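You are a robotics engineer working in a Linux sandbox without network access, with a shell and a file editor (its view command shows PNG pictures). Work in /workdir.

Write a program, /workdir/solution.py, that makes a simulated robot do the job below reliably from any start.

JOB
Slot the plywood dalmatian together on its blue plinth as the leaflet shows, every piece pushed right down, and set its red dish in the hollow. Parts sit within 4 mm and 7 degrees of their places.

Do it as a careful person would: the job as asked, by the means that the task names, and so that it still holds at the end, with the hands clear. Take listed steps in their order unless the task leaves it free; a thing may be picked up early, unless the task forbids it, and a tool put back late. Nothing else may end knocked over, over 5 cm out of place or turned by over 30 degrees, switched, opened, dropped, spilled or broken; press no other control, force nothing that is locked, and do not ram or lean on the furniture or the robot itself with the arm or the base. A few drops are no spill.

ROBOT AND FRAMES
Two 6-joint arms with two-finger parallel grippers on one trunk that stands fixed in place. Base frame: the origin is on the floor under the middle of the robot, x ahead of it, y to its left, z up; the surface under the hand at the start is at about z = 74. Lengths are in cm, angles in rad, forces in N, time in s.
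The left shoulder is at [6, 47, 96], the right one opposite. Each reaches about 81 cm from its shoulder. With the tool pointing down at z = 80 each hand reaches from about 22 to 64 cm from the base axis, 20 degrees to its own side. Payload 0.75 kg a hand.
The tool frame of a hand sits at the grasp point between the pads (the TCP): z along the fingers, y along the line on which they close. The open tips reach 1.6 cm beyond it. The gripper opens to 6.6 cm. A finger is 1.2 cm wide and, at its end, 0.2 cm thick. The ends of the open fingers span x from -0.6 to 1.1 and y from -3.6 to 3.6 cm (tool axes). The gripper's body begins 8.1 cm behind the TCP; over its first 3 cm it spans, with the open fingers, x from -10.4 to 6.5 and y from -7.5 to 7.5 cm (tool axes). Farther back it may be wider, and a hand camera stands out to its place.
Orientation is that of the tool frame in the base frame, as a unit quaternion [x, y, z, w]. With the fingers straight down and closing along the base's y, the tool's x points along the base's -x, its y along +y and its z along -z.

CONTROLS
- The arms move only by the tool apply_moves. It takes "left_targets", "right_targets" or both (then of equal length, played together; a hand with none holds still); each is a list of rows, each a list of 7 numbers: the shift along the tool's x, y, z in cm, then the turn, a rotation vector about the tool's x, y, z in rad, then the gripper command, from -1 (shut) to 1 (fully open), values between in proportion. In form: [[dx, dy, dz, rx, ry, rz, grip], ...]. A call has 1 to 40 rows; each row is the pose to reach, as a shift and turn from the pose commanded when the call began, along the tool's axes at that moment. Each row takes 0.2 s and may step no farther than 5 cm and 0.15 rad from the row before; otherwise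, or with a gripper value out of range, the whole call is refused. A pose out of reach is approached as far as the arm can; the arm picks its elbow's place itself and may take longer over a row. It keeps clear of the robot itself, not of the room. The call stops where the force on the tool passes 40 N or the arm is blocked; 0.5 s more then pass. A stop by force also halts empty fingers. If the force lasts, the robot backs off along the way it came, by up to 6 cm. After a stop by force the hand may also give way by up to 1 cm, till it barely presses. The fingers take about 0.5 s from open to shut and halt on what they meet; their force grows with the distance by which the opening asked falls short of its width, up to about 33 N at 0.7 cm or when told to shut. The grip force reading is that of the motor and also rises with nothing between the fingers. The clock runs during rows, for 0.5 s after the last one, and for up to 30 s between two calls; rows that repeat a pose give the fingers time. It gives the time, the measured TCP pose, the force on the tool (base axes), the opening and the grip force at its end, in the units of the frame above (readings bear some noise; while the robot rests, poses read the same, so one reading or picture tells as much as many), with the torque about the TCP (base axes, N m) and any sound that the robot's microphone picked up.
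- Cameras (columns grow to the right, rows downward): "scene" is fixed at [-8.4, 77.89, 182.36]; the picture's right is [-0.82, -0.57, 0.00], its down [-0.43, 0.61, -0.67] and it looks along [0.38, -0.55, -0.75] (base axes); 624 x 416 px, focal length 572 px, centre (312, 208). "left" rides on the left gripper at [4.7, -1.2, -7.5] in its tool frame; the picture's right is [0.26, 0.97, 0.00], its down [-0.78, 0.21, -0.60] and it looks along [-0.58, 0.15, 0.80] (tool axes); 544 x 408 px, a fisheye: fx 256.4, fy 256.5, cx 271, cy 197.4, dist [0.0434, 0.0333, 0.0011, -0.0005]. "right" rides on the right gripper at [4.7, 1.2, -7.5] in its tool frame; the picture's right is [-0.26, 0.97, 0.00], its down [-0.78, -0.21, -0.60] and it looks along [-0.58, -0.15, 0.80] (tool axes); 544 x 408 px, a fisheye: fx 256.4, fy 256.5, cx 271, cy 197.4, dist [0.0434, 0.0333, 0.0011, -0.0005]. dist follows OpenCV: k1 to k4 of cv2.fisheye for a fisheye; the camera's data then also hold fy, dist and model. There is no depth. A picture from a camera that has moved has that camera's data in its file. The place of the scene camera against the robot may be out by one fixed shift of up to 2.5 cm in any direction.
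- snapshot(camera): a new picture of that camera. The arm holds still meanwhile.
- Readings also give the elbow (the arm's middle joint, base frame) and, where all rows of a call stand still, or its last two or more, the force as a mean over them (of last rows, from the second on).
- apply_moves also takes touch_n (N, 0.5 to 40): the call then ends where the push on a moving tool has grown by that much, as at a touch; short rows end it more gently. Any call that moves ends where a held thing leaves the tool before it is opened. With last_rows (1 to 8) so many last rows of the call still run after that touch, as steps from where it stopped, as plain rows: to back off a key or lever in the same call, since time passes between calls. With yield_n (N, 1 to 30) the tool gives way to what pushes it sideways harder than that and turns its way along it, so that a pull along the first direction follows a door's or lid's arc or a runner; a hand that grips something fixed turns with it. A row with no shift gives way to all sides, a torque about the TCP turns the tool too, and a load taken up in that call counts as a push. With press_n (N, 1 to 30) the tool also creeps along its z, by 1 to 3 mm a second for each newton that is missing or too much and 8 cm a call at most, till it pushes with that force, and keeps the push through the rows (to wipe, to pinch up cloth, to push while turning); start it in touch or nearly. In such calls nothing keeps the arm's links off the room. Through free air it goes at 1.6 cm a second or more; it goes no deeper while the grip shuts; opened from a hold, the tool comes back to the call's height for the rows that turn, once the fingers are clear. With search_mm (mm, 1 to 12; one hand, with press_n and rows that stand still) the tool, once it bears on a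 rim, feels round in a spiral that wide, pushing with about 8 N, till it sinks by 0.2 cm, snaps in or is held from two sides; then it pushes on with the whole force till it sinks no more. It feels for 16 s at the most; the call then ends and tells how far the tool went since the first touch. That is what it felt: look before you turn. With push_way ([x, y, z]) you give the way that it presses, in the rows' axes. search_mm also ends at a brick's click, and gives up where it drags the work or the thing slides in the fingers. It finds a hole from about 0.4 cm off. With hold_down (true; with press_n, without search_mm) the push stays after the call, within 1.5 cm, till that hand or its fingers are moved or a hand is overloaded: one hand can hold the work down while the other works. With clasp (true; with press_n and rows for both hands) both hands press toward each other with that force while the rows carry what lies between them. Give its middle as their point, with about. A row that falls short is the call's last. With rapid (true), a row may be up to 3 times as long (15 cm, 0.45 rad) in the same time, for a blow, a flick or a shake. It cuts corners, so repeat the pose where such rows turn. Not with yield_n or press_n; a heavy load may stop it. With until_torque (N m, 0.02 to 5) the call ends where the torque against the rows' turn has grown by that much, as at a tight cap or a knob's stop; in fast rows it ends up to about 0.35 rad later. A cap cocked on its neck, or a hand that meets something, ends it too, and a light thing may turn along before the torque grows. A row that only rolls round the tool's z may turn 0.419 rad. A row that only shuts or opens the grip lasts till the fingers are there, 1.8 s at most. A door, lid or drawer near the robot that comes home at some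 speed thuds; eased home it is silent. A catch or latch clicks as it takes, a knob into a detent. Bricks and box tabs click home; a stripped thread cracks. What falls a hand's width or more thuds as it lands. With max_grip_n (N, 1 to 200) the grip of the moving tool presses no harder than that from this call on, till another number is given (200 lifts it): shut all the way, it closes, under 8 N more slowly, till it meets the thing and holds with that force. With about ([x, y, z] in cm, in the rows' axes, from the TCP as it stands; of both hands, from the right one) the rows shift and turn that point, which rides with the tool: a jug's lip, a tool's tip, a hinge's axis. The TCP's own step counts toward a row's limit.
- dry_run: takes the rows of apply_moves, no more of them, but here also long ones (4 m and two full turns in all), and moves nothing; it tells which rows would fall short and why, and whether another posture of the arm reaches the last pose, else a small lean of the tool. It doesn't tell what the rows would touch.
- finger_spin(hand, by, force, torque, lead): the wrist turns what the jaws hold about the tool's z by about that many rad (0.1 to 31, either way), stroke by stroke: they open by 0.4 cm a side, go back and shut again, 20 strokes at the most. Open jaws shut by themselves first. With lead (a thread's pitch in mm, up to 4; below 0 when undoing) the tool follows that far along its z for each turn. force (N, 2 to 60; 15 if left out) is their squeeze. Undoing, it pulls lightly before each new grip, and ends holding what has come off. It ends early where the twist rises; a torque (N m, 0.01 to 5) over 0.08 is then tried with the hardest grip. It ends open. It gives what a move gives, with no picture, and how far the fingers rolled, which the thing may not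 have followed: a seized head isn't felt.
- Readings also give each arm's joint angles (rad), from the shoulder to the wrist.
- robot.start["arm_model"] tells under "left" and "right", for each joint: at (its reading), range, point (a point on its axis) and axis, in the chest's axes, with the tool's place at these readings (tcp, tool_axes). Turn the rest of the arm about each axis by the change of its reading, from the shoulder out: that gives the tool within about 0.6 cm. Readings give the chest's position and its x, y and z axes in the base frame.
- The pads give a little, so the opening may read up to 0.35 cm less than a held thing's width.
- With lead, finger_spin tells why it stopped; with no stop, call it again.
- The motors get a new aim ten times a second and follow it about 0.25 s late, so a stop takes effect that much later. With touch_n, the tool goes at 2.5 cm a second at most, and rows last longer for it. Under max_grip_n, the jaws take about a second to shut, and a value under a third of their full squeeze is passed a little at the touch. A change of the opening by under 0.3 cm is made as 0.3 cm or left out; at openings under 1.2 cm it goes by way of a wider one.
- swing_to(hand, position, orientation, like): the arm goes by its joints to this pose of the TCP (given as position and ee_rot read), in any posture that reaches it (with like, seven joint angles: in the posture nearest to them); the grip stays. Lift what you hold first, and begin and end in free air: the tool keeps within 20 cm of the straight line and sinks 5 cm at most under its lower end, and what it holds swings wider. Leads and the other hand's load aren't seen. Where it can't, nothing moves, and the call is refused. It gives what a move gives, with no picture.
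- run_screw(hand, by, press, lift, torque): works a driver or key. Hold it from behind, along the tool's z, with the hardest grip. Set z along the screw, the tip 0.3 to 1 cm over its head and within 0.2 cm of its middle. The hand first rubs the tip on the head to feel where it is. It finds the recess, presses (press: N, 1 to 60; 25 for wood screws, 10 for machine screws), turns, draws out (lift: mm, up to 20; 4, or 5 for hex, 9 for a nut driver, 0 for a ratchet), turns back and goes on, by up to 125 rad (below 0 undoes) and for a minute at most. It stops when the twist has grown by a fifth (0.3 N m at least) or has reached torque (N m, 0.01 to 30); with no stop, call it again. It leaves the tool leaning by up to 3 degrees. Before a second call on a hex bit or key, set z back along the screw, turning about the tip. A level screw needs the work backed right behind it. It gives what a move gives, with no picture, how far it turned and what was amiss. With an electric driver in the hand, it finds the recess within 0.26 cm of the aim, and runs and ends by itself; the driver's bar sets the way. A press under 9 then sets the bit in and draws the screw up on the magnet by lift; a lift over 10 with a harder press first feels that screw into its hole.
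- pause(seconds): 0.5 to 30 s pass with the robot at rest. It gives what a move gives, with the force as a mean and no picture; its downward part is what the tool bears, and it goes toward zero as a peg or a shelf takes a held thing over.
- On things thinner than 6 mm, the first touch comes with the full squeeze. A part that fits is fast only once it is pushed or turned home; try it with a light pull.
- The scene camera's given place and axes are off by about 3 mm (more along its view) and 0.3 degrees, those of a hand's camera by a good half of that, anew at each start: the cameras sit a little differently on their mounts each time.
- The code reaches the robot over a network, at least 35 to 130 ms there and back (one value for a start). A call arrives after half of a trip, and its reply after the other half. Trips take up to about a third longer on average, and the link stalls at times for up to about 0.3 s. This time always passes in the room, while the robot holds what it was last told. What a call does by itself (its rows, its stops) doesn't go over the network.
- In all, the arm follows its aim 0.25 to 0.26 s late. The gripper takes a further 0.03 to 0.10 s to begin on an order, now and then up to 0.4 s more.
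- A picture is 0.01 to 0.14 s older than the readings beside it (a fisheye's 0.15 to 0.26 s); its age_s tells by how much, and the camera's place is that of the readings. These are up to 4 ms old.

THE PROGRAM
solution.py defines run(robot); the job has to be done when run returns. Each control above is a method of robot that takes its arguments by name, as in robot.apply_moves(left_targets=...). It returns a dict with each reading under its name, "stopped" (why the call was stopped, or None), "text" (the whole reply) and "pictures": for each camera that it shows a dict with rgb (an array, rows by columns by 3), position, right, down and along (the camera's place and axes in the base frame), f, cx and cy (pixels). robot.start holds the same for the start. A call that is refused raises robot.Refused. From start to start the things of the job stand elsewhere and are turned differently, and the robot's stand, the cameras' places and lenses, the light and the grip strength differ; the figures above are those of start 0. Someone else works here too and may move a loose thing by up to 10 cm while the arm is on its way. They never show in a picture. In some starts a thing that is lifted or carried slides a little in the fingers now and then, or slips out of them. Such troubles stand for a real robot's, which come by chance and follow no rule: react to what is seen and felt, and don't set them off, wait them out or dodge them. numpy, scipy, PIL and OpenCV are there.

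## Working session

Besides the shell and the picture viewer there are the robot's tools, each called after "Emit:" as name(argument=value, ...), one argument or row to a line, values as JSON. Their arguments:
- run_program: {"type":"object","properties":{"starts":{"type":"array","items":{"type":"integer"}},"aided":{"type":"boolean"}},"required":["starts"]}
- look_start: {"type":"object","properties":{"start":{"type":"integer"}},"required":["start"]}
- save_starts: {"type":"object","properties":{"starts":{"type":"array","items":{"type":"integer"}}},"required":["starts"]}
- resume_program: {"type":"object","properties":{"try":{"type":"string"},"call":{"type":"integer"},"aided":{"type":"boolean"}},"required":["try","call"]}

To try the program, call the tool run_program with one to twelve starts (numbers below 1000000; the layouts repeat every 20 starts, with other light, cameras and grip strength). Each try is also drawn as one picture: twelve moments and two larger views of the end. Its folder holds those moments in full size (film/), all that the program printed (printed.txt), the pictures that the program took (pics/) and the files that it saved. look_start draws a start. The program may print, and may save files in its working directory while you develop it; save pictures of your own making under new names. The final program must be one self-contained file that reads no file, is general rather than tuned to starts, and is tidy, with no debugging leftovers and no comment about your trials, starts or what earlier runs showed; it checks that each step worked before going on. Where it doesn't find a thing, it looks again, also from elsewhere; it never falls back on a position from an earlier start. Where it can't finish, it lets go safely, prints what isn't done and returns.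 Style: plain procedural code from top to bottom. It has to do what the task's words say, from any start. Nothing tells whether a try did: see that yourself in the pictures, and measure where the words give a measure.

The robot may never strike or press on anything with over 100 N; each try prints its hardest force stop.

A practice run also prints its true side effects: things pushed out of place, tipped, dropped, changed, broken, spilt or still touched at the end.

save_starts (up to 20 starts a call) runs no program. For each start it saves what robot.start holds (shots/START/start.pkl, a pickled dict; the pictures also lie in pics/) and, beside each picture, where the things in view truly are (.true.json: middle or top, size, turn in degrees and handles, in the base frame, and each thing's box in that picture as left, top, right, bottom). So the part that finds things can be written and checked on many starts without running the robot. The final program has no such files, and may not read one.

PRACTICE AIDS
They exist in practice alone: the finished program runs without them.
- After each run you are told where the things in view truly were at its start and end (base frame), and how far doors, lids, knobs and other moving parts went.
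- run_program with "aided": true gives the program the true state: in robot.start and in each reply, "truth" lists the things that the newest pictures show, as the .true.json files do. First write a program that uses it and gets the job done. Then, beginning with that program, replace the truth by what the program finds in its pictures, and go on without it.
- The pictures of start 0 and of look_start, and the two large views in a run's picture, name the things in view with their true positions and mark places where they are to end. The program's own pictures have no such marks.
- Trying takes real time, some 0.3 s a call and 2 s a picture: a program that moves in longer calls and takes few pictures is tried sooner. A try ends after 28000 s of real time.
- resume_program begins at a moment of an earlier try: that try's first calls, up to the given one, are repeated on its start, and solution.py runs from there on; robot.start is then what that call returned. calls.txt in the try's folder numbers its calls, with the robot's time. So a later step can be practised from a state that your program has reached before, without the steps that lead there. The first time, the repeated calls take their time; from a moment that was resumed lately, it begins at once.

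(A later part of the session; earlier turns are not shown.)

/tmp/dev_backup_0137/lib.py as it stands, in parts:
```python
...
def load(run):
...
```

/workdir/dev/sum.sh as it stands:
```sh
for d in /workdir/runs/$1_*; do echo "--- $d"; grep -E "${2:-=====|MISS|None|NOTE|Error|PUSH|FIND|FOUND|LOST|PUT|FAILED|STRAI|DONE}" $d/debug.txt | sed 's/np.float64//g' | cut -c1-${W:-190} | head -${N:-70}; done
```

```bash
cd /workdir; cat > dev/slides.py <<'E'
import pickle,glob,sys,numpy as np
from scipy.spatial.transform import Rotation as Rot
np.set_printoptions(precision=2,suppress=True,linewidth=200)
for d in sorted(sum([glob.glob(f'/workdir/runs/{a}_*') for a in sys.argv[1:]],[])):
    L=pickle.load(open(d+'/log.pkl','rb')); prev={}; n=0
    for i,(t,r,c) in enumerate(L):
        if t!='apply_moves': continue
        for h in ('left','right'):
            if r[h+'_grasp_force']>10 and r[h+'_gripper_width']>0.15 and r.get('truth'):
                p=np.array(r[h+'_position']); R=Rot.from_quat(r[h+'_ee_rot']).as_matrix()
                x=min((x for x in r['truth'] if 'centre' in x and 'rack' not in x['name'] and 'plinth' not in x['name']),key=lambda x:np.linalg.norm(np.array(x['centre'])-p-R[:,2]*2.5))
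                loc=R.T@(np.array(x['centre'])-p)
                if h in prev and prev[h][0]==x['name']:
                    dv=R@(loc-prev[h][1])
                    if abs(dv[2])>0.55 or abs(x['tilt']-prev[h][2])>6: print(d[14:],i,h,x['name'],'shift',dv,'tilt',prev[h][2],x['tilt'],'z',p[2],'moved',p-prev[h][3],r['clock'])
                else: n+=1
                prev[h]=(x['name'],loc,x['tilt'],p)
            else: prev.pop(h,None)
    print(d,n)
E
python3 dev/slides.py 018 019 020
```

```text
/workdir/runs/018_start11 1
018_start15 119 right toy dog dish shift [0.13 0.02 0.01] tilt 0 8 z 79.79 moved [-0.13  0.08 -0.21] 238.0
/workdir/runs/018_start15 1
018_start5 52 right toy dog dish shift [ 0.04 -0.01  0.11] tilt 1 9 z 79.66 moved [-0.14  0.02 -0.31] 135.6
018_start5 53 right toy dog dish shift [-0.1   0.02  0.17] tilt 9 0 z 79.19 moved [ 0.1  -0.03 -0.47] 137.4
/workdir/runs/018_start5 1
019_start11 173 left front legs shift [ 0.18  0.42 -0.58] tilt 1 17 z 96.05 moved [ -2.2  -27.26   9.62] 339.6
019_start11 174 left front legs shift [-0.3   0.12 -0.44] tilt 17 1 z 87.71 moved [ -5.65 -13.09  -8.34] 345.2
019_start11 198 left hind legs shift [ 0.29  0.36 -0.76] tilt 1 12 z 96.17 moved [-11.01 -39.38   9.44] 395.7
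019_start11 199 left hind legs shift [-0.22  0.17 -0.23] tilt 12 2 z 88.02 moved [-9.94 -9.09 -8.15] 400.0
019_start11 223 right backbone shift [ 0.33 -0.63  1.69] tilt 1 2 z 90.92 moved [-21.72  25.32   9.71] 451.3
019_start11 240 right hind legs shift [-0.04 -0.06  0.63] tilt 0 0 z 87.69 moved [ 0.03  0.03 -0.63] 471.4
019_start11 247 right hind legs shift [-0.04 -0.01  0.72] tilt 0 0 z 87.4 moved [ 0.04  0.12 -0.72] 479.9
019_start11 249 right hind legs shift [-0.04 -0.13  0.75] tilt 0 1 z 86.75 moved [ 0.03  0.11 -0.65] 481.5
019_start11 257 right hind legs shift [-0.03 -0.18 -0.76] tilt 1 1 z 87.36 moved [0.13 0.34 0.76] 489.9
019_start11 270 left large rib shift [ 0.2   0.48 -0.55] tilt 1 16 z 95.98 moved [  3.4  -28.82  13.29] 527.5
019_start11 271 left large rib shift [-0.26  0.07 -0.44] tilt 16 1 z 93.59 moved [ -6.12 -17.66  -2.39] 532.8
019_start11 305 left large rib shift [ 0.22  0.44 -0.66] tilt 1 17 z 96.05 moved [ -1.89 -22.88  13.21] 594.3
019_start11 306 left large rib shift [-0.24  0.1  -0.27] tilt 17 0 z 93.79 moved [-2.91 -8.99 -2.26] 597.5
019_start11 336 left large rib shift [ 0.3   0.46 -0.71] tilt 1 17 z 96.24 moved [  2.74 -27.01  13.26] 647.8
019_start11 337 left large rib shift [-0.21  0.08 -0.36] tilt 17 0 z 93.64 moved [ -2.22 -11.63  -2.6 ] 650.9
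019_start11 353 left backbone shift [0.02 0.02 0.85] tilt 1 1 z 88.06 moved [-0.01 -0.03 -0.84] 671.9
019_start11 367 left small rib shift [ 0.2   0.51 -0.56] tilt 1 18 z 94.33 moved [ -2.09 -24.    12.83] 704.4
019_start11 368 left small rib shift [-0.28  0.13 -0.41] tilt 18 0 z 92.18 moved [ -6.92 -14.76  -2.15] 708.9
019_start11 394 left small rib shift [ 0.41 -0.09 -0.79] tilt 1 1 z 94.13 moved [ -3.9  -31.77  12.28] 758.0
019_start11 424 right red collar shift [ 0.7  -0.33 -0.67] tilt 2 1 z 96.48 moved [ 0.81 28.31 13.71] 809.7
019_start11 475 right dog tail shift [ 0.51 -0.48  0.97] tilt 1 3 z 93.95 moved [-19.35  22.52  10.79] 908.8
019_start11 502 right dog head shift [-0.37 -1.16  1.79] tilt 1 2 z 98.46 moved [-1.56 16.92 14.79] 956.9
019_start11 535 right plywood bone shift [ 0.98 -0.15 -1.11] tilt 0 1 z 98.57 moved [11.97 13.83 17.37] 1014.0
019_start11 558 left black ears shift [ 0.17  0.59 -0.49] tilt 0 24 z 100.66 moved [ 10.67 -23.82  19.36] 1059.8
019_start11 559 left black ears shift [-0.23  0.05 -0.72] tilt 24 1 z 99.87 moved [ -0.55 -22.55  -0.79] 1065.9
/workdir/runs/019_start11 17
019_start15 175 left front legs shift [-0.03  0.26  0.02] tilt 0 11 z 100.62 moved [-11.41 -33.06  13.28] 367.9
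019_start15 176 left front legs shift [-0.19 -0.01  0.09] tilt 11 1 z 87.66 moved [ -9.67  -8.92 -12.96] 372.5
019_start15 260 left large rib shift [-0.08  0.32 -0.12] tilt 1 11 z 94.49 moved [ -2.53 -35.58  11.29] 527.5
019_start15 261 left large rib shift [-0.16 -0.    0.11] tilt 11 1 z 93.45 moved [ -8.86 -11.91  -1.04] 531.1
019_start15 292 left large rib shift [0.04 0.34 0.06] tilt 1 17 z 93.83 moved [ -3.76 -21.31  10.59] 585.4
019_start15 293 left large rib shift [-0.12  0.07 -0.07] tilt 17 0 z 93.45 moved [ -5.53 -11.18  -0.38] 588.8
019_start15 323 left large rib shift [-0.1   0.22 -0.04] tilt 1 16 z 94.44 moved [  3.34 -24.39  11.16] 640.5
019_start15 324 left large rib shift [-0.08  0.07  0.01] tilt 16 0 z 93.54 moved [ -3.06 -14.29  -0.9 ] 644.1
019_start15 538 left black ears shift [ 0.05  0.34 -0.09] tilt 0 10 z 99.31 moved [  0.44 -35.67  17.94] 1038.9
019_start15 539 left black ears shift [-0.04  0.07  0.13] tilt 10 2 z 99.55 moved [ -9.65 -12.7    0.24] 1042.1
/workdir/runs/019_start15 15
019_start5 90 left hind legs shift [ 0.22 -0.48  0.  ] tilt 1 11 z 95.97 moved [ -2.36 -30.19   8.9 ] 218.5
019_start5 91 left hind legs shift [ 0.22 -0.16  0.13] tilt 11 1 z 87.28 moved [-4.11 -9.97 -8.69] 222.8
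019_start5 226 left large rib shift [ 0.04 -0.61  0.31] tilt 1 11 z 93.79 moved [ -3.62 -30.6   10.78] 454.9
019_start5 227 left large rib shift [ 0.12 -0.2   0.19] tilt 11 1 z 93.04 moved [ -6.06 -10.84  -0.75] 458.6
019_start5 254 left large rib shift [ 0.21 -0.7   0.21] tilt 2 17 z 93.4 moved [ -4.01 -17.11  10.36] 508.4
019_start5 255 left large rib shift [ 0.27 -0.25 -0.14] tilt 17 2 z 93.16 moved [-3.73 -8.81 -0.24] 511.4
019_start5 376 right red collar shift [-0.07 -0.63 -0.33] tilt 1 27 z 95.29 moved [-5.03 16.06 13.16] 731.5
019_start5 377 right red collar shift [-0.31 -0.5  -0.4 ] tilt 27 2 z 95.5 moved [-8.85 14.25  0.21] 736.4
019_start5 522 left black ears shift [ 0.21 -0.58  0.12] tilt 1 18 z 100.85 moved [  2.26 -26.85  19.29] 1021.5
019_start5 523 left black ears shift [ 0.15 -0.47  0.35] tilt 18 1 z 99.16 moved [ -8.5  -18.96  -1.69] 1026.7
/workdir/runs/019_start5 18
/workdir/runs/020_start0 2
020_start1 101 right toy dog dish shift [ 0.17 -0.06 -0.02] tilt 0 8 z 80.05 moved [-0.15  0.06  2.02] 216.3
020_start1 103 right toy dog dish shift [ 0.11 -0.06 -0.16] tilt 8 1 z 80.57 moved [-13.13  19.1    0.52] 219.8
020_start1 140 right toy dog dish shift [ 0.01 -0.05  0.06] tilt 1 8 z 79.11 moved [-0.08  0.04 -0.17] 260.5
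020_start1 186 left hind legs shift [ 0.18 -0.5   0.09] tilt 0 12 z 93.47 moved [ -0.8  -33.89   6.17] 357.9
020_start1 187 left hind legs shift [ 0.32 -0.26  0.08] tilt 12 0 z 87.57 moved [ -5.87 -12.04  -5.9 ] 362.3
020_start1 255 left large rib shift [ 0.26 -0.6   0.28] tilt 1 11 z 94.08 moved [ -2.21 -34.33  11.  ] 485.0
020_start1 256 left large rib shift [ 0.25 -0.29  0.03] tilt 11 0 z 92.74 moved [ -8.05 -11.82  -1.34] 488.6
020_start1 286 left large rib shift [ 0.34 -0.75  0.16] tilt 1 17 z 93.61 moved [ -3.57 -19.85  10.26] 548.0
020_start1 287 left large rib shift [ 0.44 -0.37  0.1 ] tilt 17 1 z 93.22 moved [ -4.7  -10.78  -0.39] 551.3
020_start1 352 left small rib shift [ 0.41 -0.62  0.18] tilt 2 15 z 92.51 moved [  0.4  -24.05  10.63] 661.4
020_start1 353 left small rib shift [ 0.32 -0.28  0.11] tilt 15 1 z 91.8 moved [ -4.54 -13.51  -0.71] 665.4
020_start1 531 left black ears shift [ 0.19 -0.66  0.29] tilt 0 12 z 98.65 moved [  1.31 -32.68  17.13] 999.3
020_start1 532 left black ears shift [ 0.29 -0.36  0.08] tilt 12 1 z 98.75 moved [ -8.89 -14.25   0.1 ] 1002.9
/workdir/runs/020_start1 15
020_start12 271 left front legs shift [-0.33  0.17 -0.85] tilt 1 1 z 88.93 moved [-20.88 -27.75   2.72] 578.1
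020_start12 292 left hind legs shift [-0.15 -0.12 -1.11] tilt 1 1 z 97.84 moved [-22.94 -48.47  11.47] 619.5
020_start12 296 left hind legs shift [-0.55 -0.64  0.34] tilt 1 20 z 102.99 moved [-8.55 19.09 14.92] 630.1
020_start12 298 left hind legs shift [ 0.32  0.81 -0.28] tilt 20 0 z 88.27 moved [  8.17 -19.35 -14.72] 637.4
020_start12 300 left hind legs shift [-0.56 -0.65  0.27] tilt 0 20 z 102.94 moved [-8.15 19.07 14.67] 645.1
020_start12 302 left hind legs shift [ 0.37  0.8  -0.25] tilt 20 0 z 88.11 moved [  8.2  -19.17 -14.83] 652.4
020_start12 304 left hind legs shift [-0.58 -0.63  0.33] tilt 0 20 z 103.13 moved [-8.32 19.25 15.02] 660.3
020_start12 306 left hind legs shift [ 0.86 -0.51  0.75] tilt 20 1 z 86.05 moved [ 31.08  30.08 -17.08] 667.8
020_start12 326 left hind legs shift [-0.23 -0.   -0.9 ] tilt 0 1 z 89.53 moved [-23.18 -49.26   3.45] 703.5
020_start12 330 left hind legs shift [-0.53 -0.68  0.22] tilt 1 15 z 102.89 moved [-8.59 19.08 14.4 ] 713.2
020_start12 332 left hind legs shift [ 0.31  0.79 -0.2 ] tilt 15 0 z 88.29 moved [  8.61 -19.32 -14.6 ] 720.5
020_start12 334 left hind legs shift [-0.52 -0.52  0.21] tilt 0 16 z 102.8 moved [-8.45 19.04 14.51] 728.2
020_start12 336 left hind legs shift [ 0.24  0.68 -0.19] tilt 16 0 z 88.71 moved [  8.15 -19.35 -14.09] 735.4
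020_start12 338 left hind legs shift [-0.49 -0.67  0.2 ] tilt 0 16 z 102.71 moved [-8.4  19.57 14.  ] 743.3
020_start12 340 left hind legs shift [ 0.9  -0.49  0.62] tilt 16 1 z 86.24 moved [ 31.31  29.82 -16.47] 750.8
020_start12 366 left hind legs shift [-0.16  0.01 -0.87] tilt 1 1 z 90.73 moved [-22.89 -49.12   4.95] 796.0
020_start12 370 left hind legs shift [-0.55 -0.59  0.2 ] tilt 1 16 z 102.73 moved [-8.67 19.06 14.91] 805.7
020_start12 372 left hind legs shift [ 0.33  0.86 -0.2 ] tilt 16 0 z 88.17 moved [  8.48 -19.3  -14.56] 813.0
020_start12 374 left hind legs shift [-0.54 -0.58  0.29] tilt 0 16 z 102.79 moved [-8.46 18.88 14.62] 820.6
020_start12 376 left hind legs shift [ 0.32  0.7  -0.27] tilt 16 0 z 88.1 moved [  8.37 -19.05 -14.69] 827.9
020_start12 378 left hind legs shift [-0.5  -0.63  0.31] tilt 0 16 z 102.99 moved [-8.26 19.   14.89] 835.5
020_start12 380 left hind legs shift [ 0.79 -0.48  0.6 ] tilt 16 1 z 85.76 moved [ 30.75  30.04 -17.23] 843.0
020_start12 458 left hind legs shift [-0.47 -0.77 -0.39] tilt 0 32 z 104.51 moved [-23.15 -11.17  18.71] 984.1
020_start12 460 left hind legs shift [ 0.81 -0.32  0.53] tilt 32 1 z 86.16 moved [ 23.22  10.64 -18.35] 991.5
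/workdir/runs/020_start12 5
020_start17 519 right dog tail shift [ 0.05 -0.41 -0.4 ] tilt 1 21 z 93.51 moved [-4.31 24.03 11.93] 1008.1
020_start17 520 right dog tail shift [-0.17 -0.1  -0.28] tilt 21 2 z 93.96 moved [-6.52 12.2   0.45] 1012.7
020_start17 570 right plywood bone shift [ 0.18 -0.39  0.57] tilt 1 2 z 97.28 moved [-12.47   5.15  16.66] 1106.3
/workdir/runs/020_start17 16
020_start19 179 left hind legs shift [-0.13  0.47 -0.24] tilt 0 15 z 96.13 moved [ -2.1  -34.56   8.91] 385.9
020_start19 180 left hind legs shift [-0.22  0.11 -0.17] tilt 15 1 z 88.05 moved [ -5.95 -12.69  -8.08] 390.8
020_start19 237 left large rib shift [-0.01  0.57 -0.33] tilt 2 11 z 94.66 moved [ -3.88 -35.4   11.75] 503.2
020_start19 238 left large rib shift [-0.27  0.15 -0.03] tilt 11 1 z 93.84 moved [ -7.58 -11.95  -0.82] 507.1
020_start19 267 left large rib shift [-0.11  0.56 -0.21] tilt 2 17 z 94.13 moved [ -4.24 -20.89  11.39] 562.0
020_start19 268 left large rib shift [-0.24  0.2  -0.18] tilt 17 1 z 93.73 moved [ -5.14 -10.85  -0.4 ] 565.2
020_start19 308 left large rib shift [-0.12  0.65 -0.23] tilt 1 16 z 94.55 moved [  3.29 -24.51  11.38] 637.8
020_start19 309 left large rib shift [-0.36  0.24 -0.22] tilt 16 1 z 93.81 moved [ -2.84 -13.95  -0.74] 641.7
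020_start19 343 left small rib shift [-0.19  0.45 -0.66] tilt 1 18 z 93.09 moved [ -0.1  -24.8   11.47] 705.4
020_start19 344 left small rib shift [-0.26  0.25 -0.21] tilt 18 2 z 92.55 moved [ -4.55 -13.6   -0.54] 708.6
020_start19 401 right red collar shift [-0.01 -0.64 -0.6 ] tilt 1 2 z 95.45 moved [-16.06  26.69  13.88] 818.2
020_start19 671 left black ears shift [-0.1   0.41 -0.51] tilt 1 21 z 100.25 moved [ -1.24 -22.15  18.81] 1384.0
020_start19 672 left black ears shift [-0.13  0.38 -0.2 ] tilt 21 3 z 100.12 moved [ -8.13 -16.07  -0.13] 1389.8
/workdir/runs/020_start19 19
020_start2 295 right backbone shift [-0.62  0.12  0.56] tilt 1 0 z 91.27 moved [-15.15  33.57  10.8 ] 605.9
020_start2 478 right red collar shift [-0.32  1.36  0.5 ] tilt 1 29 z 94.94 moved [-4.32 17.99 12.28] 925.3
020_start2 479 right red collar shift [0.05 0.92 1.06] tilt 29 2 z 94.11 moved [-9.58 17.01 -0.83] 933.0
/workdir/runs/020_start2 15
020_start3 85 right toy dog dish shift [ 0.07 -0.07  0.05] tilt 0 9 z 80.12 moved [-0.16 -0.02 -0.25] 200.9
020_start3 89 right toy dog dish shift [ 0.03 -0.11 -0.02] tilt 10 1 z 80.51 moved [0.52 0.07 0.49] 205.0
020_start3 110 left front legs shift [-0.1   1.02 -0.45] tilt 0 8 z 104.61 moved [-11.32 -29.27  17.84] 253.4
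020_start3 111 left front legs shift [-0.32  0.39 -0.22] tilt 8 1 z 87.59 moved [ -7.88  -8.05 -17.02] 258.4
020_start3 159 right backbone shift [ 0.67 -0.51 -0.82] tilt 0 0 z 91.14 moved [-15.93  21.17  10.81] 358.9
020_start3 225 left large rib shift [ 0.04  1.29 -0.59] tilt 1 8 z 94.76 moved [ -5.72 -35.87  12.17] 456.4
020_start3 261 left large rib shift [-0.17  1.09 -0.41] tilt 2 11 z 96.06 moved [ -4.79 -18.66  13.53] 519.4
020_start3 262 left large rib shift [-0.3   0.37 -0.26] tilt 11 0 z 93.82 moved [-3.84 -7.27 -2.24] 523.4
020_start3 322 left backbone shift [ 0.02 -0.06  0.83] tilt 0 1 z 87.83 moved [-0.02  0.06 -0.83] 620.0
020_start3 335 left small rib shift [-0.17  1.06 -0.54] tilt 2 10 z 93.02 moved [ -1.71 -23.72  11.78] 652.6
020_start3 336 left small rib shift [-0.31  0.27 -0.27] tilt 10 1 z 92.45 moved [-2.68 -7.52 -0.57] 655.7
020_start3 366 left small rib shift [ 0.22  1.24 -0.8 ] tilt 1 1 z 92.16 moved [  4.74 -22.57  10.89] 703.8
020_start3 423 left rump shift [ 0.29  0.55 -0.49] tilt 0 9 z 92.52 moved [ -6.46 -24.26  10.14] 809.6
020_start3 499 right dog tail shift [ 0.59 -0.98 -0.62] tilt 0 3 z 95.71 moved [ 3.92 30.61 13.75] 945.1
020_start3 550 right plywood bone shift [ 1.07 -0.59 -0.59] tilt 0 1 z 98.19 moved [-9.92 12.2  17.02] 1036.0
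020_start3 573 left black ears shift [-0.01  1.24 -0.46] tilt 1 8 z 99.43 moved [ -0.5  -34.53  18.48] 1086.1
020_start3 574 left black ears shift [-0.22  0.41 -0.26] tilt 8 1 z 99.31 moved [ -6.3  -10.24  -0.12] 1088.9
/workdir/runs/020_start3 16
020_start4 240 right toy dog dish shift [ 0.61 -0.71  0.18] tilt 2 46 z 102.65 moved [ 1.57 -5.29 22.95] 416.0
020_start4 242 right toy dog dish shift [-0.71 -0.54 -0.25] tilt 46 1 z 80.66 moved [ -1.2    5.26 -21.99] 424.7
020_start4 278 left front legs shift [ 0.02  0.14 -0.93] tilt 0 0 z 87.09 moved [-0.19 -0.03  2.33] 481.3
020_start4 280 left front legs shift [ 0.11 -0.39 -0.72] tilt 0 1 z 89.91 moved [-19.94 -44.68   2.82] 490.2
020_start4 304 left hind legs shift [ 0.26  0.03 -0.1 ] tilt 1 12 z 93.8 moved [ -1.09 -38.01   6.66] 539.0
020_start4 305 left hind legs shift [ 0.04 -0.05 -0.08] tilt 12 2 z 87.85 moved [ -5.76 -11.31  -5.95] 543.0
020_start4 363 left large rib shift [ 0.23 -0.12 -0.07] tilt 1 10 z 94.72 moved [ -2.35 -36.4   11.6 ] 660.8
020_start4 364 left large rib shift [ 0.1  -0.16 -0.05] tilt 10 1 z 93.6 moved [ -8.06 -12.6   -1.12] 664.4
020_start4 394 left large rib shift [ 0.35 -0.04 -0.09] tilt 2 16 z 93.85 moved [ -3.03 -22.02  10.87] 719.2
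020_start4 395 left large rib shift [ 0.07 -0.03 -0.13] tilt 16 1 z 93.21 moved [ -5.26 -11.72  -0.64] 722.7
020_start4 427 left large rib shift [ 0.38 -0.02 -0.14] tilt 1 16 z 94.48 moved [  4.31 -25.56  11.31] 780.4
020_start4 428 left large rib shift [ 0.09 -0.07 -0.05] tilt 16 0 z 93.34 moved [ -2.98 -14.61  -1.14] 785.2
020_start4 457 left small rib shift [ 0.32 -0.04 -0.09] tilt 1 17 z 93.0 moved [  0.95 -25.81  11.15] 839.3
020_start4 458 left small rib shift [ 0.11 -0.07 -0.06] tilt 17 1 z 92.3 moved [ -4.8  -14.47  -0.7 ] 844.0
020_start4 546 left rump shift [ 0.19 -0.15 -0.24] tilt 1 22 z 91.11 moved [ -3.17 -25.11   8.62] 1016.5
020_start4 547 left rump shift [ 0.04 -0.03 -0.12] tilt 22 1 z 91.83 moved [-1.75 -8.02  0.72] 1019.0
/workdir/runs/020_start4 14
020_start6 167 right backbone shift [-0.26  0.03  0.31] tilt 0 12 z 91.8 moved [-12.18  18.84  11.24] 354.3
020_start6 168 right backbone shift [0.01 0.04 0.27] tilt 12 1 z 90.99 moved [-11.06   8.56  -0.81] 359.5
020_start6 343 right red collar shift [-0.14  0.14 -0.56] tilt 1 2 z 95.65 moved [-14.48  28.1   14.08] 658.9
020_start6 399 right dog tail shift [-0.23  0.28  0.4 ] tilt 0 24 z 93.56 moved [-6.49 25.14 10.73] 766.6
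020_start6 400 right dog tail shift [0.04 0.08 0.4 ] tilt 24 1 z 93.42 moved [-11.28  15.45  -0.14] 772.0
020_start6 430 right dog head shift [-0.36  0.36  0.57] tilt 1 21 z 98.98 moved [-9.62  8.11 16.03] 835.2
020_start6 431 right dog head shift [0.24 0.22 0.1 ] tilt 21 1 z 97.65 moved [-4.97  2.02 -1.33] 838.2
020_start6 455 right plywood bone shift [-0.18  0.12 -0.7 ] tilt 2 2 z 98.07 moved [-7.76 10.27 17.62] 879.0
/workdir/runs/020_start6 15
```

```bash
cd /workdir; python3 - <<'E'
import pickle,glob
for d in sorted(glob.glob('runs/019_*')+glob.glob('runs/020_*')):
    L=pickle.load(open(d+'/log.pkl','rb')); last=None; out=[]
    for i,(t,r,c) in enumerate(L):
        for x in r.get('truth',[]):
            if 'plinth' in x['name']:
                k=(x['centre'][2],x['tilt'])
                if k!=last: out.append((i,x['centre'],x['yaw'],x['tilt'])); last=k
    print(d,out[:14],len(out))
E
grep -E "survey|PUSH|#####" runs/020_start19/debug.txt | sed 's/np.float64//g' | cut -c1-200 | head -30
```

```text
runs/019_start11 [(0, [45.7, 14.6, 75.4], -134.0, 0)] 1
runs/019_start15 [(0, [41.7, 16.5, 75.4], -92.0, 0)] 1
runs/019_start5 [(0, [43.3, 2.6, 75.4], 10.0, 0)] 1
runs/020_start0 [(0, [44.3, 3.8, 75.4], -140.0, 0)] 1
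runs/020_start1 [(0, [38.1, 12.3, 75.4], -87.0, 0)] 1
runs/020_start12 [(0, [52.7, 3.1, 75.4], -148.0, 0), (196, [39.0, -6.4, 75.4], -96.0, 1), (197, [39.0, -6.4, 75.4], -96.0, 0)] 3
runs/020_start17 [(0, [49.5, 8.6, 75.4], -127.0, 0), (316, [35.2, 0.0, 75.4], 76.0, 1), (317, [35.2, 0.0, 75.4], 76.0, 0)] 3
runs/020_start19 [(0, [43.6, 10.0, 75.4], -62.0, 0), (135, [42.0, -1.2, 75.4], 10.0, 1), (139, [42.0, -1.2, 75.4], 10.0, 0), (223, [42.0, -1.2, 75.4], 10.0, 1), (225, [42.0, -1.2, 75.4], 10.0, 0), (332, [42.0, -1.2, 75.4], 10.0, 1), (333, [42.0, -1.2, 75.4], 10.0, 0), (409, [42.0, -1.2, 75.4], 10.0, 1), (412, [42.0, -1.2, 75.4], 10.0, 0), (465, [41.2, 0.4, 75.4], 4.0, 1), (466, [40.9, 1.0, 75.3], 1.0, 0)] 11
runs/020_start2 [(0, [49.5, 0.3, 75.4], -98.0, 0)] 1
runs/020_start3 [(0, [41.6, 0.6, 75.4], 2.0, 0)] 1
runs/020_start4 [(0, [47.6, 11.5, 75.4], -98.0, 0)] 1
runs/020_start6 [(0, [42.3, 2.1, 75.4], -161.0, 0)] 1
survey [[ 43.34  10.03 297.39]
##### dish 18
PUSH 33 right ((13.3, -6.5, -90), 0, (4.5)) [2] [ 43.3    9.97 297.33] [-0.81  4.4  20.93] [-0.64  4.83 19.25] [1.35]
PUSH 60 left ((-9, 6.5, 90), 0, (12.0)) [3] [ 47.18  12.72 316.79] [  3.81 -11.15  37.77] [  3.33 -11.13  41.15] [1.76]
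PUSH 72 left ((-9, 6.5, 90), -20, (3.0)) [0] [ 41.83   2.48 358.1 ] [-0.74 -2.9  11.21] [ 0.32 -3.03 11.59] [0.7]
PUSH 83 right ((-9, -6.5, -90), 20, (1.5)) [0] [ 41.99  -0.53 369.62] [-0.44  1.43 -5.6 ] [ 0.29  1.42 -5.58] [1.63]
PUSH 92 right ((-9, -6.5, -90), 0, (1.5)) [0] [ 41.98   0.9  363.94] [ 0.06  1.5  -4.72] [ 0.18  1.58 -5.58] [1.87]
PUSH 106 left ((-9, 6.5, 90), -20, (3.0)) [0] [ 41.95   2.57 358.48] [-0.74 -2.9  11.21] [ 0.35 -3.03 11.35] [0.78]
PUSH 118 left ((15, 4.8, 0), 20, (1.5)) [23] [ 42.4   -0.58 369.55] [-1.41 -0.51 -0.33] [-0.99 -0.36  0.37] [0.34]
##### front legs 151
##### hind legs 170
##### backbone 191
##### large rib a 229
##### large rib b 259
##### large rib c 300
##### small rib a 335
##### small rib b 363
##### collar 392
##### rump 419
##### tail 456
PUSH 470 right ((-9, -6.5, -90), 0, (3.0)) [6] [ 41.51  -1.12 370.09] [ 0.25  2.99 -9.44] [ -0.52   2.99 -11.77] [0.3]
PUSH 482 left ((-4.5, 6.5, 90), 0, (3.0)) [6] [ 40.56   1.71 358.15] [ 0.12 -3.    4.72] [-0.18 -3.2   7.52] [-0.3]
##### head 509
PUSH 518 right ((-13.3, -6.5, -90), -20, (1.5)) [6] [ 40.28  -1.6  365.84] [ 0.58  1.38 -5.39] [-0.38  1.33 -5.98] [-0.25]
PUSH 527 right ((-4.5, -6.5, -90), -20, (1.5)) [13] [ 39.81  -0.41 359.8 ] [ 0.53  1.4  -1.05] [ 0.29  0.88 -3.49] [-0.29]
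PUSH 537 left ((-9, 6.5, 90), 20, (1.5)) [6] [ 40.25   0.52 356.08] [ 0.55 -1.39  3.27] [-0.21 -1.32  6.53] [-0.33]
PUSH 549 right ((-9, -6.5, -90), -20, (3.0)) [6] [ 40.03  -0.81 362.56] [ 1.18  2.75 -6.54] [ 0.23  2.42 -9.81] [-0.55]
##### bone 572
PUSH 582 right ((-4.5, -6.5, -90), -20, (3.0)) [13] [ 40.11   1.6  352.72] [ 1.08  2.8  -2.1 ] [-0.33  2.63 -1.86] [-0.73]
##### ears 645
```

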